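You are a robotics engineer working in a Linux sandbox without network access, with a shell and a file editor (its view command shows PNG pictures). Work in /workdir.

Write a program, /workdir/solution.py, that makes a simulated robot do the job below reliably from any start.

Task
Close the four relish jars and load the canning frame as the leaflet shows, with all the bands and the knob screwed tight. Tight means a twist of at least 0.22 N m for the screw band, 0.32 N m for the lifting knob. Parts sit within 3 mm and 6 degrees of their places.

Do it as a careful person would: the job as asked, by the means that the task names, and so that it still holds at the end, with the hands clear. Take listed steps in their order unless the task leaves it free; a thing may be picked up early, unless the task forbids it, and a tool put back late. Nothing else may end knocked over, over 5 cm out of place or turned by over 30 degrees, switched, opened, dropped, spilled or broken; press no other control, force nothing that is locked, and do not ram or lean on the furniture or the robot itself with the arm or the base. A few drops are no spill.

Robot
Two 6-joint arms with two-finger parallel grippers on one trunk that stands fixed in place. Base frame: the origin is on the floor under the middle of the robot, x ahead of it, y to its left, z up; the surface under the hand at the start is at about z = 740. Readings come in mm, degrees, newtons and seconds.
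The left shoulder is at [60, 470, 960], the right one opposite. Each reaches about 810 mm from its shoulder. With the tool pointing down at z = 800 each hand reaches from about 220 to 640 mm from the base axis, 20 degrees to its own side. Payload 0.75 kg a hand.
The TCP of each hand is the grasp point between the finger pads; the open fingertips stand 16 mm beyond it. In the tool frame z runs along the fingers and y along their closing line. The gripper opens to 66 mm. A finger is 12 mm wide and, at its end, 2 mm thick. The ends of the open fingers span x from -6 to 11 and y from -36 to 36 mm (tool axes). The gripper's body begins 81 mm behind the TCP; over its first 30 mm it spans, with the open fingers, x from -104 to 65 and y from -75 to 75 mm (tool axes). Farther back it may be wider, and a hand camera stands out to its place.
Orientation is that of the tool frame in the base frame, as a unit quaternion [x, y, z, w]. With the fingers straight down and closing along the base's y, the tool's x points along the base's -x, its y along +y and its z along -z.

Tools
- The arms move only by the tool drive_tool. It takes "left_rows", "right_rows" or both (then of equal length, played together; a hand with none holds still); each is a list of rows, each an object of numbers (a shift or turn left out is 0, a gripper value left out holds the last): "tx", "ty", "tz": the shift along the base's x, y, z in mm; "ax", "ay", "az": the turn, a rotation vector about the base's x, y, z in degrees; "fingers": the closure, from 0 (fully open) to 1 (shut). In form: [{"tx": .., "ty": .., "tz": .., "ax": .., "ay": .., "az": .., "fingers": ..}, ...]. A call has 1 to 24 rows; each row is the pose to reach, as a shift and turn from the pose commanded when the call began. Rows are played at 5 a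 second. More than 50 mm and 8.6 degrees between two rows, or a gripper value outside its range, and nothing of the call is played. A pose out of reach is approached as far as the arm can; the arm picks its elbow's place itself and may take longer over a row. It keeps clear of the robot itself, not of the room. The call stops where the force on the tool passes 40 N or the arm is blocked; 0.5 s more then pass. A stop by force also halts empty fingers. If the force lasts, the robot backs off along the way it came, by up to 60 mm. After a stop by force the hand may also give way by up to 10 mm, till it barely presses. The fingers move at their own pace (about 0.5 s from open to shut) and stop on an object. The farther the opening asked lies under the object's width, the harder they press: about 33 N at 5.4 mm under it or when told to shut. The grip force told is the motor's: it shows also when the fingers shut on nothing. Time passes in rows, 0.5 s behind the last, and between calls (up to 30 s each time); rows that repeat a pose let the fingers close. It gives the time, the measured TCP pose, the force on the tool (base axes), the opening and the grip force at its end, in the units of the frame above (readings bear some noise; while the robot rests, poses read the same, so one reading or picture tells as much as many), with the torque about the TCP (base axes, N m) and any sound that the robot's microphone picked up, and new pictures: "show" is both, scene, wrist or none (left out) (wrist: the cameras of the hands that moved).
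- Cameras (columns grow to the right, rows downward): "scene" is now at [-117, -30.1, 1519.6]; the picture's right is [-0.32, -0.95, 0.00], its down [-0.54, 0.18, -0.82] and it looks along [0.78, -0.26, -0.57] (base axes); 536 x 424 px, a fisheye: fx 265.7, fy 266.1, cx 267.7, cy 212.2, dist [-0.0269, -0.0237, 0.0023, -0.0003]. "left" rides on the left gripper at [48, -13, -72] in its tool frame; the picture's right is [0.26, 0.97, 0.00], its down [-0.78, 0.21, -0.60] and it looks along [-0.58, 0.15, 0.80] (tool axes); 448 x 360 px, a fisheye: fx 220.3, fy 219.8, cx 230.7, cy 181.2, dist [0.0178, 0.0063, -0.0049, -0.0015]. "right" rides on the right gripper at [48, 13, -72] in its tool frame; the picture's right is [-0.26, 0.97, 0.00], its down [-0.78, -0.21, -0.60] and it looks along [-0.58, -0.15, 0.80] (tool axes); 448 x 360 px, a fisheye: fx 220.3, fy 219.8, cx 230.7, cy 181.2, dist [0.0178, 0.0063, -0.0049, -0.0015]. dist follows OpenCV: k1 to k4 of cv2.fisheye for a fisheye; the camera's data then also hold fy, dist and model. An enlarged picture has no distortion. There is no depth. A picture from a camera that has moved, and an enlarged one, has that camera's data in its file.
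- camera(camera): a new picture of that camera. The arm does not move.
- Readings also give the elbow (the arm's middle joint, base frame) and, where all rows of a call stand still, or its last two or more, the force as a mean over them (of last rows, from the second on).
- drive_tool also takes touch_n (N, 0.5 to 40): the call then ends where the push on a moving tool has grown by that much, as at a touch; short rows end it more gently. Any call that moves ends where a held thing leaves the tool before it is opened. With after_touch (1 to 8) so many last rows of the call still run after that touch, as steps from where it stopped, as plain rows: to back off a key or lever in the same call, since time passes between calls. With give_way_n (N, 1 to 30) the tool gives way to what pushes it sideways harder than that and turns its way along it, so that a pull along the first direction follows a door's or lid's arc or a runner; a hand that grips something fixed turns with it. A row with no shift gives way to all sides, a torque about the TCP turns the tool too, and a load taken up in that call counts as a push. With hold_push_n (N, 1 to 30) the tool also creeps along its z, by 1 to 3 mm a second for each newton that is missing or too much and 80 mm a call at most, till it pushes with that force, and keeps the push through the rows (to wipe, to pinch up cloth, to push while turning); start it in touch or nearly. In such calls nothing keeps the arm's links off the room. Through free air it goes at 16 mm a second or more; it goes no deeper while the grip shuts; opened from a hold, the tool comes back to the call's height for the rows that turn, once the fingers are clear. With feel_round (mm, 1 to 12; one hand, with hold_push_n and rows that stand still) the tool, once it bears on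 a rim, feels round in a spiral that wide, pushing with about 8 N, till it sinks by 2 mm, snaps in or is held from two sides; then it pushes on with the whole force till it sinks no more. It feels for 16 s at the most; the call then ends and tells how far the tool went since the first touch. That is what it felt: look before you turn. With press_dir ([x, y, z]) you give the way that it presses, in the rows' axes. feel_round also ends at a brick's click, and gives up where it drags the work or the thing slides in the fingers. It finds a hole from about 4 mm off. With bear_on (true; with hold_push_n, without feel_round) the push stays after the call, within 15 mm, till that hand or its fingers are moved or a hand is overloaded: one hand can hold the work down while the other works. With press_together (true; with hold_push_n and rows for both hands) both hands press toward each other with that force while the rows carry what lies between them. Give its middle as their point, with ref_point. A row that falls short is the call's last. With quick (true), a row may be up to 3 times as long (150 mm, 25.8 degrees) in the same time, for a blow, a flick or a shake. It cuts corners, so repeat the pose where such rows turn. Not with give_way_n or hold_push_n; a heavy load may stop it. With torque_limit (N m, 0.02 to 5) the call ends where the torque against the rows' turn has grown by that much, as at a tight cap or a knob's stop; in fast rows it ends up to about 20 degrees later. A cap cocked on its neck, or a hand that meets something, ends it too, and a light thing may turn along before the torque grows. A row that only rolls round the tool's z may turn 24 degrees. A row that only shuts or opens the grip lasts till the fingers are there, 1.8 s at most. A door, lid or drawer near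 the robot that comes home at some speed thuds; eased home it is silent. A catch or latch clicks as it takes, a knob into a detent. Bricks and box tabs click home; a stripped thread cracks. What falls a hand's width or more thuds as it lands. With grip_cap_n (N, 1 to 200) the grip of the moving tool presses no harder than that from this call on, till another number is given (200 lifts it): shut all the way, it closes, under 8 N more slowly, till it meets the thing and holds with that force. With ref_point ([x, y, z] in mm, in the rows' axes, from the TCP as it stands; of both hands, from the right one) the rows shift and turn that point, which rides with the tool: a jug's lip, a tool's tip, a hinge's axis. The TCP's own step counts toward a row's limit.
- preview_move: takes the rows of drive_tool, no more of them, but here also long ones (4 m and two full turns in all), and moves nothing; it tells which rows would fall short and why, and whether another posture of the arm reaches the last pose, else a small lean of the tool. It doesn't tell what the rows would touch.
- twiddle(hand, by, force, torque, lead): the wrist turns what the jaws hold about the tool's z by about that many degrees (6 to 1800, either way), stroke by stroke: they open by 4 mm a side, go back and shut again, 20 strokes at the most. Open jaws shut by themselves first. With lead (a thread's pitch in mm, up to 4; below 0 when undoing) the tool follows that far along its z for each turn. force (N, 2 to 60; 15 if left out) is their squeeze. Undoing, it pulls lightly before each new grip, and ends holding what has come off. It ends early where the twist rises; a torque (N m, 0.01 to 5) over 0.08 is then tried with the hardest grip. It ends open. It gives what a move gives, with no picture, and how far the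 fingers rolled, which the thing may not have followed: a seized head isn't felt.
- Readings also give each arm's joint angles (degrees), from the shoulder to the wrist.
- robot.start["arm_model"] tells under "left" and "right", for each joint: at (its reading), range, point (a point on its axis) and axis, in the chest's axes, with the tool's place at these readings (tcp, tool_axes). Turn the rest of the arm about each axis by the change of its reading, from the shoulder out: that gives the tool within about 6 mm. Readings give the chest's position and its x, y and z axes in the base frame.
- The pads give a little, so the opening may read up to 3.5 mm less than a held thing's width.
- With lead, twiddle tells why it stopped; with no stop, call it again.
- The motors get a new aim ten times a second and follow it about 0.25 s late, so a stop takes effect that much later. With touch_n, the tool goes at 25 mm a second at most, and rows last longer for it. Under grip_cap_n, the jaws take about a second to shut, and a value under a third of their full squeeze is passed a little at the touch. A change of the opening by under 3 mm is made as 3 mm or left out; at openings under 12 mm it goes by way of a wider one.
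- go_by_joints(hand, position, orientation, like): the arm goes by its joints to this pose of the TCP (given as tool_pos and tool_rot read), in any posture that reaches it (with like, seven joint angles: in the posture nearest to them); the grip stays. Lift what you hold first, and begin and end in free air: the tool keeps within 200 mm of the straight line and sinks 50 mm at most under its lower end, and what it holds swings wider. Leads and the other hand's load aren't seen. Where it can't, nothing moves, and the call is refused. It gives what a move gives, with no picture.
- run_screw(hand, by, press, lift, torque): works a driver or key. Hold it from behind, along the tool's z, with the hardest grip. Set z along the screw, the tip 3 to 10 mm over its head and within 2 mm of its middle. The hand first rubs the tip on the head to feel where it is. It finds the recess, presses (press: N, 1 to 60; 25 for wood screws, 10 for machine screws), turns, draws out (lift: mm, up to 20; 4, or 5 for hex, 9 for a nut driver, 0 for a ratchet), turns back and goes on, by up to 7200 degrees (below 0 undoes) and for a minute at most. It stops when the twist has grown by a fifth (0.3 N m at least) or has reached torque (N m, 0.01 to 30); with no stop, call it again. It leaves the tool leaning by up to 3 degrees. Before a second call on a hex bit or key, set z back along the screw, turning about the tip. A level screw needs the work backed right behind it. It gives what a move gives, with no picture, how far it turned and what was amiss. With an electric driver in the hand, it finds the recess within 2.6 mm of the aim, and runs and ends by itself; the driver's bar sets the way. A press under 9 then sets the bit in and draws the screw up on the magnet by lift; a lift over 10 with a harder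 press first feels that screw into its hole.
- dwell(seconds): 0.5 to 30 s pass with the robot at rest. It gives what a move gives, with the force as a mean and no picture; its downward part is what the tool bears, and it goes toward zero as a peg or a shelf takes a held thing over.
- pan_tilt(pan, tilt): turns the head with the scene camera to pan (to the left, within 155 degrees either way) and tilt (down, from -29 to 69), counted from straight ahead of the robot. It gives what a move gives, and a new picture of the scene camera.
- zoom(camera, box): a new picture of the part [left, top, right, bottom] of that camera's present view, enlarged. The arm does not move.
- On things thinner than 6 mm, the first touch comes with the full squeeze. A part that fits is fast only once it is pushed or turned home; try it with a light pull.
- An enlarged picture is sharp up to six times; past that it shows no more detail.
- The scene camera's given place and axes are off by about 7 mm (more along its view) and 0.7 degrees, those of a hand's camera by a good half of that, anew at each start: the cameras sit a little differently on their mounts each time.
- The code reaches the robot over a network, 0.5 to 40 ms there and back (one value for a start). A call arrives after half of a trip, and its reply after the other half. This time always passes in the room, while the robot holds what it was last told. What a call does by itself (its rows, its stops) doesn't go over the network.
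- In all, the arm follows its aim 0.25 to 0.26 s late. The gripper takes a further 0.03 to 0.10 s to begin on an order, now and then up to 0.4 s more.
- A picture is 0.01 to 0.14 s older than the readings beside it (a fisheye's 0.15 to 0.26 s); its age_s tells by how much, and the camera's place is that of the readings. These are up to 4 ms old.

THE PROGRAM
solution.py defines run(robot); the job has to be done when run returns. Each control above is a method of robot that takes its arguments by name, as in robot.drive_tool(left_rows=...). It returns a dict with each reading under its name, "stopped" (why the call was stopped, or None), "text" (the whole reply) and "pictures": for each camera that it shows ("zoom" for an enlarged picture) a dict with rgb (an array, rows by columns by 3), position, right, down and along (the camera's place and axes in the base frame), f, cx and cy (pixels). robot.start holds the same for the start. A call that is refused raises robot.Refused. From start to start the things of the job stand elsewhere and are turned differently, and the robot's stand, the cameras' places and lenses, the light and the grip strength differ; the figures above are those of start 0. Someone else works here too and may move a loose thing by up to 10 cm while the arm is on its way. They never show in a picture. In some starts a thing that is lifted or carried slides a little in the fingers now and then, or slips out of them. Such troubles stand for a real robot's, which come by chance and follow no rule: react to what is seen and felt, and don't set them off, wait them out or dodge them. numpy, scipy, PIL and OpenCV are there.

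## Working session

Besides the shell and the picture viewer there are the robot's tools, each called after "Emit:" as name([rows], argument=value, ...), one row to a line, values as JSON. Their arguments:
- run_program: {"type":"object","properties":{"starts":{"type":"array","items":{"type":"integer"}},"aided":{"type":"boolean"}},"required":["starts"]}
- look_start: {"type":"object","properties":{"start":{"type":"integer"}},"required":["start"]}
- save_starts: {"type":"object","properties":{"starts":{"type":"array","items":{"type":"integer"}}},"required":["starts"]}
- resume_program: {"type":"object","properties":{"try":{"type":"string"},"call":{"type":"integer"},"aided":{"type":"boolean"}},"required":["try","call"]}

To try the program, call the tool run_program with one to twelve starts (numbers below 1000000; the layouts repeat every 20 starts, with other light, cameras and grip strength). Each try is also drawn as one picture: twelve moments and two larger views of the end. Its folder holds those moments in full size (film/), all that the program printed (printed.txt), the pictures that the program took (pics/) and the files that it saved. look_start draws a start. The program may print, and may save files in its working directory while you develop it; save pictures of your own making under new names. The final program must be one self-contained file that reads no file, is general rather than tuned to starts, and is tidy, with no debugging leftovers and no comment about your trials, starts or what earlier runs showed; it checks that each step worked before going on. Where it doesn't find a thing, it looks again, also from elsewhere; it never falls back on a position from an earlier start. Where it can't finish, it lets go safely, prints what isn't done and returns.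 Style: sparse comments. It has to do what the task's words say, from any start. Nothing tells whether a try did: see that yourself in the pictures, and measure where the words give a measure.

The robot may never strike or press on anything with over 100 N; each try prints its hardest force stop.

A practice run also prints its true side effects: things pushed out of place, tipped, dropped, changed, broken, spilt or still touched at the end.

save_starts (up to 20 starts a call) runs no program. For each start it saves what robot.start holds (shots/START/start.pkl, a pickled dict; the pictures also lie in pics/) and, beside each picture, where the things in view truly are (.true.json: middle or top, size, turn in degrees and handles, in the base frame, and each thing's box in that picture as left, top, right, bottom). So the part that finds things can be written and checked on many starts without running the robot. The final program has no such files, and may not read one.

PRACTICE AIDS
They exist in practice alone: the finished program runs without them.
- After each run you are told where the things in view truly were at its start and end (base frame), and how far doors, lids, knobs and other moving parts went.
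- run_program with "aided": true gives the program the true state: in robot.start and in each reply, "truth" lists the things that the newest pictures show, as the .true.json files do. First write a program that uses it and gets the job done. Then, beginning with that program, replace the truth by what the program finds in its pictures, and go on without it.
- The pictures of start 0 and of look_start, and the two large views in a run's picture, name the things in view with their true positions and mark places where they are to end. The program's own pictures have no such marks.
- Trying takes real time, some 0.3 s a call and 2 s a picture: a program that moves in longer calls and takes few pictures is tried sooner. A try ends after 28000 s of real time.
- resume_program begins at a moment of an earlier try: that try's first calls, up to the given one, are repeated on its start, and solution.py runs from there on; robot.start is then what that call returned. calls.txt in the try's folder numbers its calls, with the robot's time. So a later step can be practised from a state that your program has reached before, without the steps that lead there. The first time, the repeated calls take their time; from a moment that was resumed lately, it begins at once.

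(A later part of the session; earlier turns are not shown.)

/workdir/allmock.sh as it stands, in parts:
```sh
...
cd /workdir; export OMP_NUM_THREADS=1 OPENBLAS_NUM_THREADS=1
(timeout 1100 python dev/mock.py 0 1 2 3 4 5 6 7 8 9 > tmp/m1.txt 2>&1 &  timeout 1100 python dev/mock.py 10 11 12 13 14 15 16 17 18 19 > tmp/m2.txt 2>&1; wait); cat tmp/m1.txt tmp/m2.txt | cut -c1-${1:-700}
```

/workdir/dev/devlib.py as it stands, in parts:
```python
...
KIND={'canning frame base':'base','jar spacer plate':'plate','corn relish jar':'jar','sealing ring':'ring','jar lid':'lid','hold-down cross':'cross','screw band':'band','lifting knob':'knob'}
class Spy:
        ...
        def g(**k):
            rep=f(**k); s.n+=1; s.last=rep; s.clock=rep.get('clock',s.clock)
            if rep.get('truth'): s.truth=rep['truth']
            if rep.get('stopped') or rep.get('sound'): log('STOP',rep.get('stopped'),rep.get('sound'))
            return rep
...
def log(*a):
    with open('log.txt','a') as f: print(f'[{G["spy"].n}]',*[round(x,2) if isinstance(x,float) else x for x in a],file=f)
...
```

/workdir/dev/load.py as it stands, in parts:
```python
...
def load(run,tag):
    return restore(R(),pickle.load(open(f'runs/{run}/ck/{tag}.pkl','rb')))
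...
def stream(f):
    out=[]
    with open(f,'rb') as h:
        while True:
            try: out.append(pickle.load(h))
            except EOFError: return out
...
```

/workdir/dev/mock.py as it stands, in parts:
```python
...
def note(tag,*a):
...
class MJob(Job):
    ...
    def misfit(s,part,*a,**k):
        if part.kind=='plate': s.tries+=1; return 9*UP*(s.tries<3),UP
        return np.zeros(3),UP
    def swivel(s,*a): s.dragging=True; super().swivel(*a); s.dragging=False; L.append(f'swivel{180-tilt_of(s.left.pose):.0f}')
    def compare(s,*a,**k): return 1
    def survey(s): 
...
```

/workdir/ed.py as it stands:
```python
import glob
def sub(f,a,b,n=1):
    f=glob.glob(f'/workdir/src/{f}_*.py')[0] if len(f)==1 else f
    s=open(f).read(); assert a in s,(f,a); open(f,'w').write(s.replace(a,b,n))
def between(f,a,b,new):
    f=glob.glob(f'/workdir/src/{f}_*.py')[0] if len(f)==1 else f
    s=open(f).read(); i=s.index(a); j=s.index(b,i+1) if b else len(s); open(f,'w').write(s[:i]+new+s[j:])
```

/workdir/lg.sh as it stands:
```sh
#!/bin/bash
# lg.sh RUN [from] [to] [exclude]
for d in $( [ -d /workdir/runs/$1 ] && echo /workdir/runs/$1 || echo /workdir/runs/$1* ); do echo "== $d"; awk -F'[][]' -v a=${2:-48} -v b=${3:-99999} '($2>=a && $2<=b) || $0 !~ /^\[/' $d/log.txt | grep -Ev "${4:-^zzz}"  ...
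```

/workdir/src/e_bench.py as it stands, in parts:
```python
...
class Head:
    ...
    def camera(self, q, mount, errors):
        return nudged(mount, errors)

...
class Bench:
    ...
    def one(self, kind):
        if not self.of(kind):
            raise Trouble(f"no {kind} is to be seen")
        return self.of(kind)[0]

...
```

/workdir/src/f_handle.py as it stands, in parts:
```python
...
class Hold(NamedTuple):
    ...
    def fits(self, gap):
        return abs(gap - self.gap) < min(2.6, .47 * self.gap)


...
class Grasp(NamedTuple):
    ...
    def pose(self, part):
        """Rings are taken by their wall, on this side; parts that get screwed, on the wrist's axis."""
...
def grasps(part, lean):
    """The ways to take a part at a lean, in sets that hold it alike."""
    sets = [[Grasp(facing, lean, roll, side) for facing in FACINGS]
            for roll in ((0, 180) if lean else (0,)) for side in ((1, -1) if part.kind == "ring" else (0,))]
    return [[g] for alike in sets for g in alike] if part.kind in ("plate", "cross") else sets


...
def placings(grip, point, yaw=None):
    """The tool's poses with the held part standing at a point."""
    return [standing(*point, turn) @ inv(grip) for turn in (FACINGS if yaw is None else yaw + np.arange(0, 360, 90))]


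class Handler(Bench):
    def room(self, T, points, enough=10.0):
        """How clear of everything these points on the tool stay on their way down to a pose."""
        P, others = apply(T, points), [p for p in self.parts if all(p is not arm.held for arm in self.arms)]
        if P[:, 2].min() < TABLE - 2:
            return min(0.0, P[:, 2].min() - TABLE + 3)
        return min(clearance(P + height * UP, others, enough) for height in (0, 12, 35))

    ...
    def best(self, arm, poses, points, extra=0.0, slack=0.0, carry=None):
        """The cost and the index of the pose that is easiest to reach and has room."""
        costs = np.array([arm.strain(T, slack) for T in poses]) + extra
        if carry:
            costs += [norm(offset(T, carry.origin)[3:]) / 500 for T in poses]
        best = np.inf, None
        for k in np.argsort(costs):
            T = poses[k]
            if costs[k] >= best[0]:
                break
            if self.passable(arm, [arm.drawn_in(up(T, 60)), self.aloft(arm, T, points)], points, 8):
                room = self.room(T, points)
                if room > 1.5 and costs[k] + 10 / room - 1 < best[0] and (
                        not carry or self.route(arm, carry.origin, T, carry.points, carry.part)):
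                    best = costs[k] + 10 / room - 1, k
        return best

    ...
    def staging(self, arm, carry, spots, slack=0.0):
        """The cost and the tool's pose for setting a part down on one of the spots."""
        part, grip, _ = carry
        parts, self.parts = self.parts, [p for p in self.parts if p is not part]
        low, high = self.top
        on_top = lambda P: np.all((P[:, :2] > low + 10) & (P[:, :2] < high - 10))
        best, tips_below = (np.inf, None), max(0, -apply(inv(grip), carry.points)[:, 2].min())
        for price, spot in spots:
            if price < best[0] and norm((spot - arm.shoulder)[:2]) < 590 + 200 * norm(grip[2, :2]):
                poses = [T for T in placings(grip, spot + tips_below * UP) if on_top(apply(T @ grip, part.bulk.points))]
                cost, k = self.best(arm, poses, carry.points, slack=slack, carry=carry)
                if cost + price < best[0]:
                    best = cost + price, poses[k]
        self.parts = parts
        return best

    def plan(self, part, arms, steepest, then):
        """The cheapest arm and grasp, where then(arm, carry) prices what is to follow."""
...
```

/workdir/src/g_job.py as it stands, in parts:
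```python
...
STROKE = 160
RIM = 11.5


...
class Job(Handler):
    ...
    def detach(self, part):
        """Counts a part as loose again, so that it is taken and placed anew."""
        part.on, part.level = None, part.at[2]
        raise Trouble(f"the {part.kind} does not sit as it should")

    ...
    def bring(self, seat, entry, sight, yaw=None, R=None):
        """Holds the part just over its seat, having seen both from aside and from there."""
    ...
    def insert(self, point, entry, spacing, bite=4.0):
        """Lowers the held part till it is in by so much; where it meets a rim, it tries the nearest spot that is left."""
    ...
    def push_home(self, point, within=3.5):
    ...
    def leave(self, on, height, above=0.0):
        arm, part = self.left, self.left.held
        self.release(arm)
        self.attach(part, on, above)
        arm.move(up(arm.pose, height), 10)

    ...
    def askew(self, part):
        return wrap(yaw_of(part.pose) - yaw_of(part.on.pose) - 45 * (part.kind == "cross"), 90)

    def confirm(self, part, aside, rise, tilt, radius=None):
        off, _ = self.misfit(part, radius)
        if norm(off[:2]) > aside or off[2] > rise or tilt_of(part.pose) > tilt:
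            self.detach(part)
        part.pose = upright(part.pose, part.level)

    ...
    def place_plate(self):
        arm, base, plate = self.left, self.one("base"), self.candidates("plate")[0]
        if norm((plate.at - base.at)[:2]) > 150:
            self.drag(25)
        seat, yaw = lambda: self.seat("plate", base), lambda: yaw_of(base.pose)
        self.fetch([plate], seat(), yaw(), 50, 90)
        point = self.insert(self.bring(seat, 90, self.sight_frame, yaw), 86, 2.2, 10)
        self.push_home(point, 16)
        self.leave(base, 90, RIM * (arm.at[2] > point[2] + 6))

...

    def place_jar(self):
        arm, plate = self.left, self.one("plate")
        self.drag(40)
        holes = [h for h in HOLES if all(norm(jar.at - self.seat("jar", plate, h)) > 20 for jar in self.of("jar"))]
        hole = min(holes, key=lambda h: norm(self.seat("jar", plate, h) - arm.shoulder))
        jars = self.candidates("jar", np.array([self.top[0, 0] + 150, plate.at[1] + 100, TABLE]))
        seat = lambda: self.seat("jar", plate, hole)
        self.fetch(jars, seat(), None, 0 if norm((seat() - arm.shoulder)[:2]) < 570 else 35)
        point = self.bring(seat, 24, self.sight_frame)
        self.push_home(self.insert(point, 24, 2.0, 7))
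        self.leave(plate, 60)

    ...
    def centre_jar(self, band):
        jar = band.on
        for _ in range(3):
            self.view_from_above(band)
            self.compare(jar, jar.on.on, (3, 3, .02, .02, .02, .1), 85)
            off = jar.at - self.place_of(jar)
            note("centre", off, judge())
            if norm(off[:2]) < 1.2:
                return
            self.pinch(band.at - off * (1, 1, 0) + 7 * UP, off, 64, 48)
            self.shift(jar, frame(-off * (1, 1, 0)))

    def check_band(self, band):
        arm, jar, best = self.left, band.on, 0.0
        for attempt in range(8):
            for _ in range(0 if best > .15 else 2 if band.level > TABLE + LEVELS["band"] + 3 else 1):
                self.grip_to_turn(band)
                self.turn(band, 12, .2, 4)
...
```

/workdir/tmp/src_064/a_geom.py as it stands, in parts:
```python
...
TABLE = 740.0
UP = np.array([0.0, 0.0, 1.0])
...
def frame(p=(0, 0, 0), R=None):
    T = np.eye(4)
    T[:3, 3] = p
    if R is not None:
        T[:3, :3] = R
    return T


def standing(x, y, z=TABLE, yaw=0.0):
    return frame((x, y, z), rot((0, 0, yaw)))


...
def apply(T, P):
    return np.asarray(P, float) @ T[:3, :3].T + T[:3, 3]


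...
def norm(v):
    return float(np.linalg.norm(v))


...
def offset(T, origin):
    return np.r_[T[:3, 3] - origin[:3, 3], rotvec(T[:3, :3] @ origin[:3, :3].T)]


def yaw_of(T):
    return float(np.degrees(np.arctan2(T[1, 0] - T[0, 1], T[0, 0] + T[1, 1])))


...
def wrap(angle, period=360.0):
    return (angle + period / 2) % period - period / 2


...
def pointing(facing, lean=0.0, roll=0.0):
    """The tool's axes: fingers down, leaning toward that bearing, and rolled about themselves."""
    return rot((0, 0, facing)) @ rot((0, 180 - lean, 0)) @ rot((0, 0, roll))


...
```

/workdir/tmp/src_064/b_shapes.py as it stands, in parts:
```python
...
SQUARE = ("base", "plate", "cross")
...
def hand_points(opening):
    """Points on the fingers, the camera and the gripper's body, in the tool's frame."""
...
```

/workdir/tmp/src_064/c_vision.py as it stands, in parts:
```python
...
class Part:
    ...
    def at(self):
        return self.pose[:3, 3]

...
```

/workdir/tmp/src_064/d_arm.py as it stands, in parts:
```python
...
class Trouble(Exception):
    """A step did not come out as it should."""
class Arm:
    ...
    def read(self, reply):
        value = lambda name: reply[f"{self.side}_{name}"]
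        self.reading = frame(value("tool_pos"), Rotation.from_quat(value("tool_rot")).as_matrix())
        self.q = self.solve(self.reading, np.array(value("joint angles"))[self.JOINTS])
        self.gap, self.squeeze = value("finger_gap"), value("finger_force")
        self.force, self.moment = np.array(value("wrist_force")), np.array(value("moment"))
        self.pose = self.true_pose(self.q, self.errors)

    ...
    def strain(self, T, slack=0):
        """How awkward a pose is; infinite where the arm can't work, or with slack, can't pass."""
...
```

```bash
cd /workdir; cat > tmp/q.py <<'E'
exec(open('dev/load.py').read())
for run,a,b in (('064_start17',125,166),('064_start3',90,168)):
    print(run)
    for r in stream(f'runs/{run}/fits.pkl'):
        if a<=r['n']<=b:
            T={KIND[t['name']]:t for t in r['truth'] if KIND[t['name']] in('base','plate')}
            print(r['n'],r['stack'][-3:],{k:(np.array(t['centre']).tolist(),t['yaw'],t['tilt']) for k,t in T.items()},[(k,round(yaw_of(X),1)) for k,X,l,o in r['parts'] if k in('base','plate')])
    for d in stream(f'runs/{run}/trace.pkl'):
        if a<=d['n']<=b-20: print(d['n'],d['stack'][-3:-1],d['at'].round(1),offset(d['pose'],frame(R=pointing(-45,35)))[3:].round(1),d['force'],d['gap'])
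E
python tmp/q.py | cut -c1-230 | awk 'NR<32 || (NR>32 && !/^(9[7-9]|1[0-2][0-9]) \[.(insert|move|follow|settle|lower)/)' | head -70
```

```text
064_start17
125 ['fetch', 'take', 'check_grip'] {'base': ([569.0, -19.0, 799.0], -88.0, 0), 'plate': ([536.0, 190.0, 785.0], 4.0, 1)} [('plate', 4.8), ('base', 3.1)]
127 ['look_at_frame', 'look', 'measure'] {'base': ([569.0, -19.0, 799.0], -88.0, 0), 'plate': ([549.0, -8.0, 897.0], -88.0, 1)} [('base', 3.1), ('plate', -86.7)]
129 ['look_at_frame', 'look', 'measure'] {'base': ([569.0, -19.0, 799.0], -88.0, 0), 'plate': ([567.0, -17.0, 867.0], -87.0, 1)} [('base', 3.5), ('plate', -86.4)]
146 ['misfit', 'compare', 'measure'] {'base': ([571.0, -21.0, 799.0], -87.0, 0), 'plate': ([571.0, -21.0, 783.0], -81.0, 0)} [('base', 3.4), ('plate', -86.8)]
149 ['look_at_frame', 'look', 'measure'] {'base': ([571.0, -21.0, 799.0], -87.0, 0), 'plate': ([571.0, -21.0, 783.0], -81.0, 0)} [('base', 3.6), ('plate', -80.4)]
151 ['look_at_frame', 'look', 'measure'] {'base': ([571.0, -21.0, 799.0], -87.0, 0), 'plate': ([571.0, -21.0, 783.0], -81.0, 0)} [('base', 3.9), ('plate', -80.4)]
164 ['look_at_frame', 'look', 'measure'] {'base': ([565.0, 190.0, 799.0], -83.0, 0), 'plate': ([565.0, 190.0, 783.0], -77.0, 0)} [('base', 4.1), ('plate', -80.4)]
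165 ['misfit', 'compare', 'measure'] {'base': ([565.0, 190.0, 799.0], -83.0, 0), 'plate': ([565.0, 190.0, 783.0], -77.0, 0)} [('base', 8.5), ('plate', -76.1)]
126 ['follow', 'drive'] [551.4   1.3 902.7] [  81.   -64.1 -133.6] [-0.2 -1.4 -0.2] 19.4
128 ['follow', 'drive'] [569.4  -6.2 872.8] [  81.7  -63.7 -133.1] [ 0.  -1.7 -0.4] 19.4
130 ['follow', 'drive'] [570.1  -6.5 867.5] [  81.3  -63.2 -133.5] [-6.1  6.  -2.5] 19.4
131 ['nudge', 'drive'] [570.3  -7.8 868.1] [  81.5  -63.7 -133.5] [ 0.5 -1.1 -2.1] 19.4
132 ['nudge', 'drive'] [571.8  -7.2 862.9] [  81.7  -64.1 -133.4] [-0.5 -1.8 -0.4] 19.4
133 ['nudge', 'drive'] [570.7  -7.  857.3] [  81.7  -63.8 -133. ] [ 0.6 -1.4 -0.6] 19.4
134 ['nudge', 'drive'] [570.5  -7.2 852.7] [  81.4  -63.8 -133.4] [-4.   1.8  0.8] 19.4
135 ['nudge', 'drive'] [570.9  -8.  850.8] [  81.7  -64.1 -133.1] [ 1.3 -0.3  0. ] 19.4
136 ['nudge', 'drive'] [570.6  -7.4 847.9] [  81.7  -64.  -133.1] [0.  0.6 1.2] 19.4
137 ['nudge', 'drive'] [571.3  -7.1 819. ] [  81.8  -63.8 -133. ] [ 1.6 -1.6 -0.3] 19.4
138 ['nudge', 'drive'] [569.9  -6.6 798.2] [  81.6  -63.5 -133.6] [-0.4  0.7 -0.6] 19.4
139 ['nudge', 'drive'] [570.3  -6.8 789.3] [  81.6  -63.6 -133.7] [-5.3  4.7  2.7] 19.4
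140 ['nudge', 'drive'] [573.1  -9.3 788.9] [  82.6  -64.8 -132.6] [-5.   4.9  4.3] 19.4
141 ['nudge', 'drive'] [574.3 -10.4 789. ] [  83.1  -65.  -132.5] [-7.6  7.5  9. ] 19.4
142 ['load', 'drive'] [574.5 -10.5 789.1] [  83.4  -64.9 -132.3] [-4.7  4.4  3.7] 19.4
143 ['load', 'drive'] [574.4 -10.5 789.2] [  83.2  -64.8 -132.4] [-2.1  3.1  1.6] 19.4
144 ['nudge', 'drive'] [574.1 -10.5 789.7] [  82.8  -64.6 -132.4] [ 1.1 -2.1 -1.2] 40.3
145 ['follow', 'drive'] [574.7 -11.2 879.7] [  82.7  -64.5 -132.4] [ 0.7 -1.7 -2.3] 40.3
064_start3
92 ['fetch', 'take', 'check_grip'] {'base': ([585.0, 55.0, 799.0], -90.0, 0), 'plate': ([603.0, 241.0, 788.0], -96.0, 0)} [('plate', -6.2), ('base', 0.5)]
94 ['look_at_frame', 'look', 'measure'] {'base': ([585.0, 55.0, 799.0], -90.0, 0), 'plate': ([595.0, 46.0, 897.0], -90.0, 0)} [('base', 0.5), ('plate', 0.6)]
96 ['look_at_frame', 'look', 'measure'] {'base': ([585.0, 55.0, 799.0], -90.0, 0), 'plate': ([586.0, 56.0, 853.0], -90.0, 1)} [('base', -0.2), ('plate', -0.2)]
147 ['look_at_frame', 'look', 'measure'] {'base': ([584.0, 54.0, 799.0], -90.0, 0), 'plate': ([584.0, 54.0, 783.0], -84.0, 0)} [('base', -0.1), ('plate', 6.4)]
149 ['look_at_frame', 'look', 'measure'] {'base': ([584.0, 54.0, 799.0], -90.0, 0), 'plate': ([584.0, 54.0, 783.0], -84.0, 0)} [('base', -0.3), ('plate', 6.3)]
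166 ['look_at_frame', 'look', 'measure'] {'base': ([545.0, 299.0, 799.0], -91.0, 0), 'plate': ([545.0, 300.0, 783.0], -84.0, 0)} [('base', -0.1), ('plate', 6.4)]
167 ['misfit', 'compare', 'measure'] {'base': ([545.0, 299.0, 799.0], -91.0, 0), 'plate': ([545.0, 300.0, 783.0], -84.0, 0)} [('base', -0.1), ('plate', 6.4)]
90 ['nudge', 'drive'] [609.8 246.9 776.1] [ 3.7  3.6 -0.1] [-0.5  0.7 -0.1] 19.0
91 ['follow', 'drive'] [605.2 250.1 791.8] [ 4.1  4.2 -0.3] [-1.2  1.7 -5.2] 19.0
93 ['follow', 'drive'] [596.5  56.  901.6] [4.2 3.7 6.1] [ 1.7 -0.4 -0.7] 19.0
95 ['follow', 'drive'] [587.6  64.8 856.7] [4.8 5.1 5.5] [ 3.7 -3.6 -1.4] 19.0
98 ['nudge', 'drive'] [587.9  65.6 862.1] [4.2 4.3 5.2] [ 0.1  0.4 -3.9] 19.0
99 ['nudge', 'drive'] [589.8  64.3 863.9] [3.6 3.8 5.1] [ 3.  -1.7 -2.9] 19.0
100 ['nudge', 'drive'] [589.2  63.1 864. ] [3.6 3.8 5.1] [ 3.7 -2.4 -3.2] 19.0
101 ['nudge', 'drive'] [586.9  64.8 863.3] [4.2 4.3 5. ] [-1.2  2.1 -3.6] 19.0
102 ['nudge', 'drive'] [589.8  63.1 866.2] [3.6 3.6 5.1] [ 4.1 -1.7 -1.7] 19.0
103 ['nudge', 'drive'] [589.4  64.2 862.8] [3.8 3.6 5.1] [ 2.6 -4.1 -1.1] 19.0
104 ['nudge', 'drive'] [589.3  62.  861.4] [3.6 3.3 5.1] [-1.8  2.3 -1.1] 19.0
105 ['nudge', 'drive'] [589.8  61.5 860.5] [3.4 3.1 5.2] [0.1 0.3 3. ] 19.0
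106 ['nudge', 'drive'] [590.3  61.6 860. ] [3.2 2.9 5.3] [-0.7 -0.9  9.8] 19.0
108 ['nudge', 'drive'] [591.4  63.1 867.2] [3.6 3.  5.6] [ 1.4 -2.1 -0.4] 19.0
109 ['nudge', 'drive'] [591.1  64.4 863.4] [3.6 3.4 5.6] [ 1.6 -1.2  0.4] 19.0
110 ['nudge', 'drive'] [591.8  64.2 860.3] [3.3 3.3 5.5] [-0.1  1.1  1.1] 19.0
111 ['nudge', 'drive'] [593.4  63.  860.1] [2.9 2.7 5.7] [ 3.2 -2.6 10. ] 19.0
113 ['nudge', 'drive'] [589.1  65.8 865.1] [4.  4.2 5.5] [ 1.4 -0.5 -2.4] 19.0
114 ['nudge', 'drive'] [590.4  66.3 860.6] [3.8 3.8 5.8] [ 3.2 -3.5  1.4] 19.0
115 ['nudge', 'drive'] [591.5  65.8 860.4] [3.6 3.3 6. ] [ 3.3 -2.2  3.6] 19.0
116 ['nudge', 'drive'] [591.9  65.4 860.2] [3.4 3.2 6.1] [ 2.8 -1.2  6.6] 19.0
118 ['nudge', 'drive'] [588.3  66.4 865.1] [4.4 4.2 6. ] [ 6.1 -4.2 -2.8] 19.0
119 ['nudge', 'drive'] [586.4  67.5 861.3] [4.7 4.6 6. ] [ 4.5 -2.8 -2.5] 19.0
120 ['nudge', 'drive'] [586.   65.7 862.1] [4.7 4.4 5.8] [-1.1  1.3 -2.4] 19.0
121 ['nudge', 'drive'] [588.4  65.  867.5] [4.2 3.9 5.7] [-2.8  3.2 -3.4] 19.0
122 ['nudge', 'drive'] [587.7  65.6 866.9] [4.6 4.2 5.8] [ 0.3 -1.5 -2.3] 19.0
123 ['nudge', 'drive'] [588.1  65.2 860.7] [4.1 4.  6. ] [-0.9 -0.1  3.4] 19.0
124 ['nudge', 'drive'] [588.1  65.3 860.7] [4.1 4.  6.1] [ 2.5 -2.9  4.7] 19.0
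126 ['nudge', 'drive'] [587.3  64.8 868. ] [4.4 4.1 6.3] [ 2.2 -1.6 -0.7] 19.0
127 ['nudge', 'drive'] [585.   64.3 868.7] [4.7 4.5 5.8] [-4.5  3.6 -2.9] 19.0
128 ['nudge', 'drive'] [586.4  63.1 869.9] [4.3 4.2 5.8] [ 2.5 -0.7 -1.8] 19.0
129 ['nudge', 'drive'] [586.3  63.2 866.7] [4.3 4.1 5.9] [ 1.  -2.6  0.1] 19.0
130 ['nudge', 'drive'] [586.2  63.8 860.8] [4.2 4.1 5.9] [ 2.7 -1.6  1.1] 19.0
131 ['nudge', 'drive'] [587.6  64.3 858.2] [4.  3.8 6. ] [-2.9  2.6  0.5] 19.0
132 ['nudge', 'drive'] [587.5  64.4 857. ] [4.  3.8 6.2] [ 4.6 -2.3  0.4] 19.0
```

```bash
cd /workdir; cat > solution.py <<'E'
def run(robot):
    r=robot.camera(camera='left')
    for t in r['truth']:
        if 'plate' in t['name'] or 'base' in t['name']: print(t)
    robot.camera(camera='scene')
E
sed -n 136,147p runs/064_start17/calls.txt | cut -c1-160
```

```text
136 259.4 s drive_tool
137 261.3 s drive_tool
138 262.7 s drive_tool
139 263.8 s drive_tool
140 264.8 s drive_tool
141 265.7 s drive_tool
142 266.5 s drive_tool
143 267.2 s drive_tool
144 268.4 s drive_tool
145 271.0 s drive_tool
146 271.0 s zoom
147 277.2 s drive_tool
```

Emit:
resume_program(try="064_start17", call=139, aided=true)

```text
start 17: the program ran to its end; ended at 264 s after 2 calls; force stops 0; side effects: rack plate is still touched; picture: runs/065_start17/film.png
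truly, at the start (base frame, mm): canning frame base middle [611.0, -22.0, 799.0], turned -88.0 degrees; jar spacer plate middle [581.0, 173.0, 765.0], turned -6.0 degrees; corn relish jar middle [490.0, 315.0, 778.0], turned -94.0 degrees; sealing ring middle [407.0, 167.0, 749.0], turned -91.0 degrees; jar lid middle [497.0, -221.0, 746.0], turned -85.0 degrees; corn relish jar middle [735.0, 312.0, 778.0], turned 172.0 degrees; sealing ring middle [445.0, 86.0, 748.0], turned -84.0 degrees; jar lid middle [405.0, -146.0, 746.0], turned -128.0 degrees; corn relish jar middle [575.0, 330.0, 778.0], turned -178.0 degrees; sealing ring middle [442.0, 19.0, 749.0], turned -91.0 degrees; jar lid middle [402.0, -317.0, 746.0], turned -62.0 degrees; corn relish jar middle [388.0, 306.0, 778.0], turned 71.0 degrees; sealing ring middle [445.0, -65.0, 748.0], turned -84.0 degrees; jar lid middle [404.0, -490.0, 746.0], turned 94.0 degrees; hold-down cross middle [630.0, -230.0, 749.0], turned -90.0 degrees; screw band middle [713.0, -397.0, 749.0], turned 31.0 degrees
truly, at the end (base frame, mm): canning frame base middle [568.0, -18.0, 799.0], turned -88.0 degrees; jar spacer plate middle [568.0, -18.0, 783.0], turned -83.0 degrees; corn relish jar middle [490.0, 315.0, 778.0], turned -94.0 degrees; jar lid middle [497.0, -221.0, 746.0], turned -85.0 degrees; corn relish jar middle [735.0, 312.0, 778.0], turned 172.0 degrees; sealing ring middle [445.0, 86.0, 748.0], turned -84.0 degrees; jar lid middle [405.0, -146.0, 746.0], turned -128.0 degrees; corn relish jar middle [575.0, 330.0, 778.0], turned -178.0 degrees; sealing ring middle [442.0, 19.0, 749.0], turned -91.0 degrees; jar lid middle [402.0, -317.0, 746.0], turned -62.0 degrees; corn relish jar middle [388.0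, 306.0, 778.0], turned 71.0 degrees; sealing ring middle [445.0, -65.0, 748.0], turned -84.0 degrees; jar lid middle [404.0, -490.0, 746.0], turned 94.0 degrees; hold-down cross middle [630.0, -230.0, 749.0], turned -90.0 degrees; screw band middle [713.0, -397.0, 749.0], turned 31.0 degrees; screw band middle [623.0, -433.0, 749.0], turned -123.0 degrees
{'name': 'canning frame base', 'centre': [568.0, -18.0, 799.0], 'size': [170.0, 170.0, 118.0], 'yaw': -88.0, 'tilt': 0, 'foot_top_z': [740.0, 858.0]}
{'name': 'jar spacer plate', 'centre': [568.0, -18.0, 783.0], 'size': [162.0, 162.0, 50.0], 'yaw': -83.0, 'tilt': 0, 'foot_top_z': [758.0, 808.0]}
```

Emit:
resume_program(try="064_start17", call=138, aided=true)

```text
start 17: the program ran to its end; ended at 263 s after 2 calls; force stops 0; side effects: rack plate is still touched; picture: runs/066_start17/film.png
truly, at the start (base frame, mm): canning frame base middle [611.0, -22.0, 799.0], turned -88.0 degrees; jar spacer plate middle [581.0, 173.0, 765.0], turned -6.0 degrees; corn relish jar middle [490.0, 315.0, 778.0], turned -94.0 degrees; sealing ring middle [407.0, 167.0, 749.0], turned -91.0 degrees; jar lid middle [497.0, -221.0, 746.0], turned -85.0 degrees; corn relish jar middle [735.0, 312.0, 778.0], turned 172.0 degrees; sealing ring middle [445.0, 86.0, 748.0], turned -84.0 degrees; jar lid middle [405.0, -146.0, 746.0], turned -128.0 degrees; corn relish jar middle [575.0, 330.0, 778.0], turned -178.0 degrees; sealing ring middle [442.0, 19.0, 749.0], turned -91.0 degrees; jar lid middle [402.0, -317.0, 746.0], turned -62.0 degrees; corn relish jar middle [388.0, 306.0, 778.0], turned 71.0 degrees; sealing ring middle [445.0, -65.0, 748.0], turned -84.0 degrees; jar lid middle [404.0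, -490.0, 746.0], turned 94.0 degrees; hold-down cross middle [630.0, -230.0, 749.0], turned -90.0 degrees; screw band middle [713.0, -397.0, 749.0], turned 31.0 degrees
truly, at the end (base frame, mm): canning frame base middle [568.0, -18.0, 799.0], turned -88.0 degrees; jar spacer plate middle [567.0, -18.0, 792.0], turned -83.0 degrees; corn relish jar middle [490.0, 315.0, 778.0], turned -94.0 degrees; jar lid middle [497.0, -221.0, 746.0], turned -85.0 degrees; corn relish jar middle [735.0, 312.0, 778.0], turned 172.0 degrees; sealing ring middle [445.0, 86.0, 748.0], turned -84.0 degrees; jar lid middle [405.0, -146.0, 746.0], turned -128.0 degrees; corn relish jar middle [575.0, 330.0, 778.0], turned -178.0 degrees; sealing ring middle [442.0, 19.0, 749.0], turned -91.0 degrees; jar lid middle [402.0, -317.0, 746.0], turned -62.0 degrees; corn relish jar middle [388.0, 306.0, 778.0], turned 71.0 degrees; sealing ring middle [445.0, -65.0, 748.0], turned -84.0 degrees; jar lid middle [404.0, -490.0, 746.0], turned 94.0 degrees; hold-down cross middle [630.0, -230.0, 749.0], turned -90.0 degrees; screw band middle [713.0, -397.0, 749.0], turned 31.0 degrees; screw band middle [623.0, -433.0, 749.0], turned -123.0 degrees
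{'name': 'canning frame base', 'centre': [568.0, -18.0, 799.0], 'size': [170.0, 170.0, 118.0], 'yaw': -88.0, 'tilt': 0, 'foot_top_z': [740.0, 858.0]}
{'name': 'jar spacer plate', 'centre': [567.0, -18.0, 792.0], 'size': [162.0, 162.0, 50.0], 'yaw': -83.0, 'tilt': 0, 'foot_top_z': [766.0, 817.0]}
```

```bash
cd /workdir; for r in runs/064*; do echo $r $(grep -E "at grasp plate" $r/log.txt | tail -1 | sed -E 's/.*Grasp//; s/np.int64//; s/\) \[.*//' ) $(grep -m1 "plate yaw" $r/log.txt); done; cat > tmp/q.py <<'E'
exec(open('dev/load.py').read())
D={d['n']:d for d in stream('runs/064_start17/trace.pkl')}
ns=[n for n in sorted(D) if 128<=n<=138]
rows=[]
for a,b in zip(ns,ns[1:]):
    o=offset(D[b]['command'],D[a]['command']); k=1+int(abs(o[2])/5)
    rows.append([dict(zip(("tx","ty","tz","ax","ay","az"),(o*(i+1)/k).round(3).tolist())) for i in range(k)])
open('solution.py','w').write(f'''ROWS={rows}
def run(robot):
    for rows in ROWS:
        q=robot.drive_tool(left_rows=rows)
        r=robot.camera(camera='left')
        print(q['left_tool_pos'],q['left_finger_gap'],[(t['centre'],t['yaw'],t['tilt']) for t in r['truth'] if 'plate' in t['name']])
''')
E
python tmp/q.py
```

```text
runs/064_start0 (facing=(-30), lean=30, roll=0, side=0 [115] plate yaw 0.8
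runs/064_start1 (facing=(-15), lean=45, roll=180, side=0 [121] plate yaw 0.56
runs/064_start12 (facing=(-45), lean=15, roll=0, side=0 [116] plate yaw 0.04
runs/064_start13 (facing=(-30), lean=15, roll=0, side=0 [141] plate yaw 0.66
runs/064_start16 (facing=(-45), lean=20, roll=0, side=0 [125] plate yaw -0.12
runs/064_start17 (facing=(60), lean=40, roll=180, side=0 [146] plate yaw 5.96
runs/064_start2 (facing=(45), lean=35, roll=180, side=0 [105] plate yaw -0.24
runs/064_start3 (facing=(-45), lean=30, roll=0, side=0 [145] plate yaw 6.48
runs/064_start4 (facing=(-45), lean=30, roll=0, side=0 [122] plate yaw 0.39
runs/064_start6 (facing=(-45), lean=20, roll=0, side=0 [267] plate yaw 0.29
runs/064_start8 (facing=(30), lean=45, roll=180, side=0 [117] plate yaw 0.14
runs/064_start9 (facing=(30), lean=45, roll=180, side=0 [101] plate yaw 3.66
```

Emit:
resume_program(try="064_start17", call=129, aided=true)

```text
start 17: the program ran to its end; ended at 264 s after 18 calls; force stops 0; side effects: rack plate is still touched; picture: runs/067_start17/film.png
truly, at the start (base frame, mm): canning frame base middle [611.0, -22.0, 799.0], turned -88.0 degrees; jar spacer plate middle [581.0, 173.0, 765.0], turned -6.0 degrees; corn relish jar middle [490.0, 315.0, 778.0], turned -94.0 degrees; sealing ring middle [407.0, 167.0, 749.0], turned -91.0 degrees; jar lid middle [497.0, -221.0, 746.0], turned -85.0 degrees; corn relish jar middle [735.0, 312.0, 778.0], turned 172.0 degrees; sealing ring middle [445.0, 86.0, 748.0], turned -84.0 degrees; jar lid middle [405.0, -146.0, 746.0], turned -128.0 degrees; corn relish jar middle [575.0, 330.0, 778.0], turned -178.0 degrees; sealing ring middle [442.0, 19.0, 749.0], turned -91.0 degrees; jar lid middle [402.0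, -317.0, 746.0], turned -62.0 degrees; corn relish jar middle [388.0, 306.0, 778.0], turned 71.0 degrees; sealing ring middle [445.0, -65.0, 748.0], turned -84.0 degrees; jar lid middle [404.0, -490.0, 746.0], turned 94.0 degrees; hold-down cross middle [630.0, -230.0, 749.0], turned -90.0 degrees; screw band middle [713.0, -397.0, 749.0], turned 31.0 degrees
truly, at the end (base frame, mm): canning frame base middle [584.0, -28.0, 799.0], turned -87.0 degrees; jar spacer plate middle [584.0, -27.0, 783.0], turned -82.0 degrees; jar lid middle [497.0, -221.0, 746.0], turned -85.0 degrees; corn relish jar middle [735.0, 312.0, 778.0], turned 172.0 degrees; sealing ring middle [445.0, 86.0, 748.0], turned -84.0 degrees; jar lid middle [405.0, -146.0, 746.0], turned -128.0 degrees; corn relish jar middle [575.0, 330.0, 778.0], turned -178.0 degrees; sealing ring middle [442.0, 19.0, 749.0], turned -91.0 degrees; jar lid middle [402.0, -317.0, 746.0], turned -62.0 degrees; corn relish jar middle [388.0, 306.0, 778.0], turned 71.0 degrees; sealing ring middle [445.0, -65.0, 748.0], turned -84.0 degrees; jar lid middle [404.0, -490.0, 746.0], turned 94.0 degrees; hold-down cross middle [630.0, -230.0, 749.0], turned -90.0 degrees; screw band middle [713.0, -397.0, 749.0], turned 31.0 degrees; screw band middle [623.0, -433.0, 749.0], turned -123.0 degrees; screw band middle [527.0, -428.0, 749.0], turned 89.0 degrees
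[568.3, -28.2, 855.5] 19.4 [([581.0, -26.0, 832.0], -86.0, 3)]
[570.2, -29.0, 855.2] 19.4 [([582.0, -27.0, 832.0], -86.0, 3)]
[571.4, -30.0, 855.4] 19.4 [([584.0, -28.0, 832.0], -87.0, 2)]
[571.7, -29.6, 850.1] 19.4 [([584.0, -28.0, 827.0], -86.0, 2)]
[571.1, -28.9, 842.6] 19.4 [([583.0, -27.0, 820.0], -86.0, 2)]
[571.4, -29.5, 841.7] 19.4 [([584.0, -28.0, 819.0], -86.0, 2)]
[571.5, -29.5, 838.8] 19.4 [([584.0, -28.0, 816.0], -86.0, 2)]
[571.7, -29.6, 837.0] 19.4 [([584.0, -28.0, 814.0], -86.0, 2)]
[571.4, -29.4, 806.7] 19.4 [([584.0, -27.0, 783.0], -82.0, 0)]
```

```bash
cd /workdir; cat > tmp/q.py <<'E'
exec(open('dev/load.py').read())
for run in sorted(glob.glob('runs/064*')):
    out=[]
    R_=stream(f'{run}/fits.pkl')
    for i,r in enumerate(R_):
        if 'check_plate' in r['stack']:
            for r in R_[i-2:i+3]:
                T={KIND[t['name']]:t for t in r['truth'] if KIND[t['name']] in('base','plate')}
                out.append((r['n'],round(wrap(T['plate']['yaw']-T['base']['yaw'])),int(T['plate']['centre'][2])))
            break
    print(run,out)
    D=[d for d in stream(f'{run}/trace.pkl') if 'push_home' in d['stack'] and d['held']=='plate']
    print('    ',[(round(d['at'][2]-775),d['force'].round().astype(int).tolist(),d['moment'][2]) for d in D[:4]])
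E
python tmp/q.py | cut -c1-200; ls runs/067_start17/pics | tail -3
```

```text
runs/064_start0 [(92, 91, 895), (94, 90, 855), (115, 90, 771), (117, 90, 771), (119, 90, 771)]
     [(41, [0, 0, -2], np.float64(0.0)), (25, [1, -2, -1], np.float64(-0.03)), (14, [1, -1, 0], np.float64(0.02)), (8, [0, 1, 2], np.float64(-0.04))]
runs/064_start1 [(95, 90, 897), (97, 91, 868), (121, 91, 771), (124, 91, 771), (126, 91, 771)]
     [(43, [1, -2, -1], np.float64(0.06)), (25, [2, -2, 0], np.float64(0.06)), (11, [-4, 3, 0], np.float64(0.07)), (4, [-4, 5, 0], np.float64(0.07))]
runs/064_start12 [(95, 0, 887), (97, 0, 859), (116, 0, 771), (118, 0, 771), (120, 0, 771)]
     [(44, [0, -1, 0], np.float64(0.03)), (25, [3, -4, 0], np.float64(0.01)), (11, [0, -1, 0], np.float64(0.0)), (5, [0, -1, -1], np.float64(0.02))]
runs/064_start13 [(97, 0, 897), (99, 0, 866), (141, 1, 771), (143, 1, 771), (145, 1, 771)]
     [(45, [2, -2, 0], np.float64(0.04)), (25, [3, -3, 1], np.float64(-0.01)), (13, [2, -2, 0], np.float64(-0.01)), (2, [-2, 2, 0], np.float64(0.02))]
runs/064_start16 [(97, 179, 896), (99, -180, 865), (125, 179, 771), (127, 179, 771), (129, 179, 771)]
     [(46, [1, -2, 0], np.float64(-0.01)), (26, [1, -3, 1], np.float64(0.01)), (12, [3, -4, 0], np.float64(0.0)), (4, [-1, 0, 0], np.float64(0.05))]
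runs/064_start17 [(127, 0, 897), (129, 1, 867), (146, 6, 783), (149, 6, 783), (151, 6, 783)]
     [(44, [2, -2, 0], np.float64(0.02)), (23, [0, 1, -1], np.float64(0.03)), (14, [-5, 5, 3], np.float64(-0.01)), (14, [-5, 5, 4], np.float64(0.04))]
runs/064_start2 [(79, -90, 897), (81, -90, 866), (105, -90, 771), (108, -90, 771), (110, -90, 771)]
     [(43, [1, 0, 0], np.float64(0.01)), (23, [-1, 0, -1], np.float64(-0.04)), (12, [0, 0, -1], np.float64(-0.03)), (3, [-3, 3, 1], np.float64(-0.01))]
runs/064_start3 [(94, 0, 897), (96, 0, 853), (145, 6, 783), (147, 6, 783), (149, 6, 783)]
     [(42, [4, -2, 0], np.float64(0.02)), (21, [3, 0, 1], np.float64(0.0)), (12, [0, 1, 3], np.float64(-0.07)), (12, [-6, 7, 8], np.float64(-0.03))]
runs/064_start4 [(99, 0, 895), (101, 0, 866), (122, 0, 771), (124, 0, 771), (126, 0, 771)]
     [(44, [1, -2, 0], np.float64(0.02)), (24, [0, -1, 1], np.float64(0.01)), (13, [2, 0, 0], np.float64(0.03)), (5, [-1, 0, 0], np.float64(-0.02))]
runs/064_start6 [(243, -90, 896), (245, -90, 859), (267, -90, 771), (269, -90, 771), (271, -90, 771)]
     [(44, [1, -1, 0], np.float64(-0.02)), (26, [4, -2, 1], np.float64(-0.01)), (14, [3, -2, 1], np.float64(0.01)), (4, [0, -1, -1], np.float64(0.01))]
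runs/064_start8 [(97, -89, 896), (99, -90, 867), (117, -89, 771), (120, -89, 771), (122, -89, 771)]
     [(42, [1, 0, 0], np.float64(-0.06)), (25, [2, 0, -1], np.float64(-0.09)), (13, [-4, 2, 0], np.float64(-0.09)), (6, [-3, 3, 0], np.float64(-0.08))]
runs/064_start9 [(79, -85, 891), (81, -90, 864), (101, -90, 771), (104, -90, 771), (106, -90, 771)]
     [(45, [1, 0, 0], np.float64(-0.03)), (25, [2, -2, -1], np.float64(-0.12)), (13, [0, -1, 0], np.float64(-0.07)), (3, [-6, 6, 0], np.float64(-0.07))]
171_left.png
173_left.json
173_left.png
```

```bash
cd /workdir; ./lg.sh 064_start9 70 108 'JUDGE|CHECK|STOP|TEXT|dragged' | cut -c1-170; cat > tmp/q.py <<'E'
exec(open('dev/load.py').read())
import collections
for run in sorted(glob.glob('runs/064*')):
    out=[]
    for l in open(run+'/log.txt'):
        if '| held' in l:
            h=l.split('| held')[1]; v=np.array(h.split('[')[1].split(']')[0].split(),float)
            if norm(v)>2 or float(h.split()[0])<.5: out.append(l.split()[0]+l.split()[2]+h.split('err')[0])
        elif ' grip ' in l:
            v=np.array(l.split('[')[2].split(']')[0].split(),float)
            if norm(v[:3])>3.5 or abs(v[3])>2 and l.split()[2] in SQUARE: out.append(' '.join(l.split()[:4])+str(v))
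    print(run[9:],out)
E
python tmp/q.py | cut -c1-400
```

```text
== /workdir/runs/064_start9
[73] at grasp plate G(30,45,180,0) [-0.2 0.4 -1. ] [-5.2 4.5 1.4]
[76] grip plate 0.64 [0. 0.2 1.8 0.1] err [1.2 -1.2 1.4] tilt 1/0 yaw -0.2 [-22.5 -0.3 36.7]
[79] m base 0.88 [-2.4 1.2 0.4 -0.9] err [-1.5 -0.1 0.4] yaw -0.6 | held 0.63 [0.2 -3.3 -3.5] err [0.5 0.6 2.8] tilt 1/2 yaw -0.4
[81] m base 0.90 [0.2 0.2 0.8 0.2] err [-1.1 0.1 0.8] yaw -0.4 | held 0.71 [0.3 -0.7 -1.4] err [1.1 -0.8 1.9] tilt 1/1 yaw -0.0
[87] peck plate [0. 0.] [0.4 0.5 73.5] [-3.5 1.8 0.4]
[95] home plate [1.6 -1.4 1.5] [-6.7 4.7 4.9]
[101] m plate 0.98 [0.3 1.4 4.1 0.6] err [1.1 0. 4.1] yaw 0.3
[101] sits plate [-0.6 0.4 3.3] [-0.1 0. ]
[101] plate yaw 3.66
[101] drag [583.7 -16.3 740. ] [0. 270. 0.] left G(-45,40,0,0) [array([0., 270., 0.])]
[104] m base 0.81 [3.9 -3. -8.3 0.1] err [0.1 0. -8.3] yaw -3.2
[106] m base 0.69 [0. 0. -8.4 -0.2] err [0.3 0.3 -8.4] yaw -3.5
start0 ['[525] grip ring 1.00[ 0.3 -2.4  4.  -0. ]']
start1 ['[219]base 0.45 [0.9 1.8 1.8] ', '[221]base 0.45 [-0.2  0.2 -0. ] ', '[434] grip ring 0.98[ 2.7 -2.4  0.   0. ]', '[489] grip ring 0.96[ 3.4 -1.7  2.7  0. ]', '[644] grip lid 0.98[ 0.7 -4.1  0.5  0. ]', '[1527] grip cross 0.71[ 1.2 -0.7 -1.1  3.7]', '[1575] grip cross 0.73[-4.   1.6 -3.6  1.6]']
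start12 ['[427] grip ring 1.00[ 1.7  3.5  2.  -0.1]']
start13 ['[174] grip jar 0.20[-1.6  0.8 -5.7  0.1]', '[422] grip ring 0.99[-5.   1.5  2.1  0. ]', '[494] grip ring 0.99[-3.5  1.3 -0.3  0. ]', '[1557] grip cross 0.78[-2.  -0.3 -2.9 -1.8]', '[1585] grip cross 0.65[ 0.9  3.4 -3.8  2.4]', '[1587]base 0.72 [-1.4  0.2 -4.9] ']
start16 ['[512] grip ring 1.00[ 4.2  0.7  0.3 -0. ]', '[1497] grip cross 0.82[ 0.1 -0.4 -2.6 -3. ]']
start17 []
start2 ['[462] grip ring 1.00[ 4.   1.6  0.3 -0. ]']
start3 []
start4 ['[1712] grip knob 0.80[0.7 0.3 3.7 0. ]']
start6 ['[611] grip ring 0.93[ 4.3  1.2  1.  -0. ]', '[1276]jar 0.00 [0. 0. 0.] \n', '[1641] grip cross 0.75[-0.4  4.5 -1.9 -0.2]', '[1684] grip cross 0.72[-0.5  3.4 -3.5  0.9]']
start8 ['[484] grip ring 1.00[ 3.3  0.2  1.8 -0. ]', '[537] grip ring 1.00[ 1.3  4.  -0.4 -0. ]', '[562] grip ring 0.96[ 3.6 -1.3  0.2 -0. ]']
start9 ['[79]base 0.63 [ 0.2 -3.3 -3.5] ', '[505] grip ring 0.99[ 3.5 -2.2 -0.1 -0. ]']
```

```bash
cd /workdir; cat > tmp/q.py <<'E'
exec(open('dev/load.py').read())
j=load('064_start17','end'); pl,b=j.one('plate'),j.one('base')
print(pl.at,pl.level,pl.on,b.at,yaw_of(pl.pose),yaw_of(b.pose))
pts=hand_points(40)
for lean in (0,10,20,30,40,50):
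    print(lean,[(g.facing,g.roll,round(j.room(g.pose(pl),pts),1)) for (g,) in grasps(pl,lean) if j.left.strain(g.pose(pl))<np.inf][::3])
E
python tmp/q.py | sed 's/np.int64//g; s/np.float64//g' | cut -c1-260
```

```text
[564.6 204.1 755.5] 755.5 None [562.3 202.7 740. ] -75.71297746710397 7.444496781022441
0 [((-180), 0, 4.0), ((-135), 0, 4.0), ((-90), 0, 4.0), ((-45), 0, 4.0), ((0), 0, 4.0), ((45), 0, 4.0), ((90), 0, 4.0), ((135), 0, 4.0)]
10 [((-135), 0, 3.0), ((-90), 0, 3.0), ((-45), 0, 3.0), ((0), 0, 3.0), ((45), 0, 3.0), ((-120), 180, 3.1), ((-75), 180, 3.1), ((-15), 180, 3.1), ((30), 180, 3.1), ((75), 180, 3.1)]
20 [((-120), 0, 2.2), ((-75), 0, 2.2), ((-30), 0, 2.2), ((15), 0, 2.2), ((60), 0, 2.2), ((-90), 180, 2.4), ((-45), 180, 2.4), ((15), 180, 2.4), ((60), 180, 2.4)]
30 [((-120), 0, 1.7), ((-75), 0, 1.7), ((-30), 0, 1.7), ((15), 0, 1.7), ((60), 0, 1.7), ((-75), 180, 1.9), ((-15), 180, 1.9), ((30), 180, 1.9)]
40 [((-105), 0, 1.3), ((-60), 0, 1.3), ((15), 0, 1.3), ((60), 0, 1.3), ((-75), 180, -7.5), ((0), 180, 1.6), ((45), 180, 1.6)]
50 [((-105), 0, 0.6), ((15), 0, 1.2), ((-105), 180, -22.4), ((30), 180, 1.6)]
```

```bash
cd /workdir; cat > tmp/p2.py <<'E'
from ed import *
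between('f','    def room(','        if P[:, 2].min() < TABLE - 2','''    def room(self, T, points, enough=10.0, load=None):
        """How clear of everything but the load these points on the tool stay on their way down to a pose."""
        P, others = apply(T, points), [p for p in self.parts if p is not load]
''')
sub('f','room = self.room(T, points)\n','room = self.room(T, points, load=carry.part if carry else arm.held)\n')
sub('f','''        parts, self.parts = self.parts, [p for p in self.parts if p is not part]
''','')
sub('f','''        self.parts = parts
''','')
between('g','        point = self.insert(self.bring(seat, 90','    def place_jar(','''        for _ in range(3):
            point = self.insert(self.bring(seat, 90, self.sight_frame, yaw), 86, 2.2, 10)
            self.push_home(point, 16)
            if arm.at[2] < point[2] + 6:
                return self.leave(base, 90)
        raise Trouble("the plate's legs stand on the rim")

    def check_plate(self, plate):
        self.confirm(plate, 3.5, 7, 5)
        note("plate yaw", self.askew(plate))
        if abs(self.askew(plate)) > 6:
            self.detach(plate)
        plate.on.pose = standing(*plate.on.at, yaw_of(plate.on.pose) + self.askew(plate))

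''')
sub('g','RIM = 11.5\n','')
s=open('dev/mock.py').read()
i=s.index("        if part.kind=='plate': s.tries"); j=s.index("        return np.zeros(3),UP"); s=s[:i]+s[j:]
i=s.index("    def swivel"); j=s.index("    def compare"); s=s[:i]+s[j:]
open('dev/mock.py','w').write(s)
E
python tmp/p2.py; grep -n "self.room(" src/*.py; cat allmock.sh; cat > tmp/q.py <<'E'
exec(open('dev/load.py').read())
j=load('064_start17','end'); pl,b=j.one('plate'),j.one('base')
seat,yaw=j.seat('plate',b),yaw_of(b.pose)
def placing(arm, carry):
    poses = placings(carry.grip, seat, yaw)
    return j.best(arm, poses, hand_points(40), carry=carry)[0]
print(j.plan(pl,[j.left],50,placing))
E
python tmp/q.py; time python dev/mock.py 0 2
```

```text
src/f_handle.py:103:                room = self.room(T, points, load=carry.part if carry else arm.held)
src/f_handle.py:203:            if self.room(up(T, 2), hand_points(20), 25) > 18 and self.best(arm, [up(T, 2)], hand_points(20))[1] == 0:
src/f_handle.py:218:        if self.room(grasp.pose(part), hand_points(hold.opening)) < -1.5:
#!/bin/bash
cd /workdir; export OMP_NUM_THREADS=1 OPENBLAS_NUM_THREADS=1
(timeout 1100 python dev/mock.py 0 1 2 3 4 5 6 7 8 9 > tmp/m1.txt 2>&1 &  timeout 1100 python dev/mock.py 10 11 12 13 14 15 16 17 18 19 > tmp/m2.txt 2>&1; wait); cat tmp/m1.txt tmp/m2.txt | cut -c1-${1:-700}
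(<__main__.Arm object at 0x7f5a38338830>, Grasp(facing=np.int64(-30), lean=0, roll=0, side=0))
0 [424.  50.] 187s sw480,420,570,560,400,500 sw480,420,570,560,400,500 DRAGl40>667 p30 DRAGl30>538 j0 ?hit:jar-1:move/take j0 ?hit:jar-1:move/take DRAGl0>453 jL10 ?hit:jar-1:move/take j0 ?hit:jar-1:move/take jL35 ?hit:jar-1:move/take j0 ?hit:jar-1:move/take DRAGl0>447 r0 r0 r0 r0 rL15 r0 rL25 r0 lR15 l25 lR15 l25 lR15 l25 lR15 l25 bR15 ?hit:band-1:move/take b25 ?hit:band-1:move/take bR15 ?hit:band-1:move/take b25 ?hit:band-1:move/take bR15 ?hit:band-1:move/take b25 ?hit:band-1:move/take bR15 ?hit:band-1:move/take b25 ?hit:band-1:move/take cR15 cL30 c10 kR15 ?hit:knob-1:move/take kL25 ?hit:knob-1:move/take k0 ?hit:knob-1:move/take [491. 350.]
2 [424.  49.] 179s sw480,420,570,560,400,500 sw480,420,570,560,400,500 p35 DRAGl35>564 j0 ?hit:jar-1:move/take j0 ?hit:jar-1:move/take DRAGl0>530 j0 ?hit:jar-1:move/take DRAGl0>471 jL30 ?hit:jar-1:move/take j0 ?hit:jar-1:move/take DRAGl0>467 r0 r0 r0 rL25 r0 lR15 l20 lR15 l20 lR15 l20 lR15 l20 bR15 ?hit:band-1:move/take b20 ?hit:band-1:move/take bR15 ?hit:band-1:move/take b20 ?hit:band-1:move/take bR20 ?hit:band-1:move/take b25 ?hit:band-1:move/take bR15 ?hit:band-1:move/take b25 ?hit:band-1:move/take cR20 cL30 c10 kR15 ?hit:knob-1:move/take kL20 ?hit:knob-1:move/take k0 ?hit:knob-1:move/take [517. 374.]
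real	6m6.656s
user	6m3.230s
sys	0m0.076s
```

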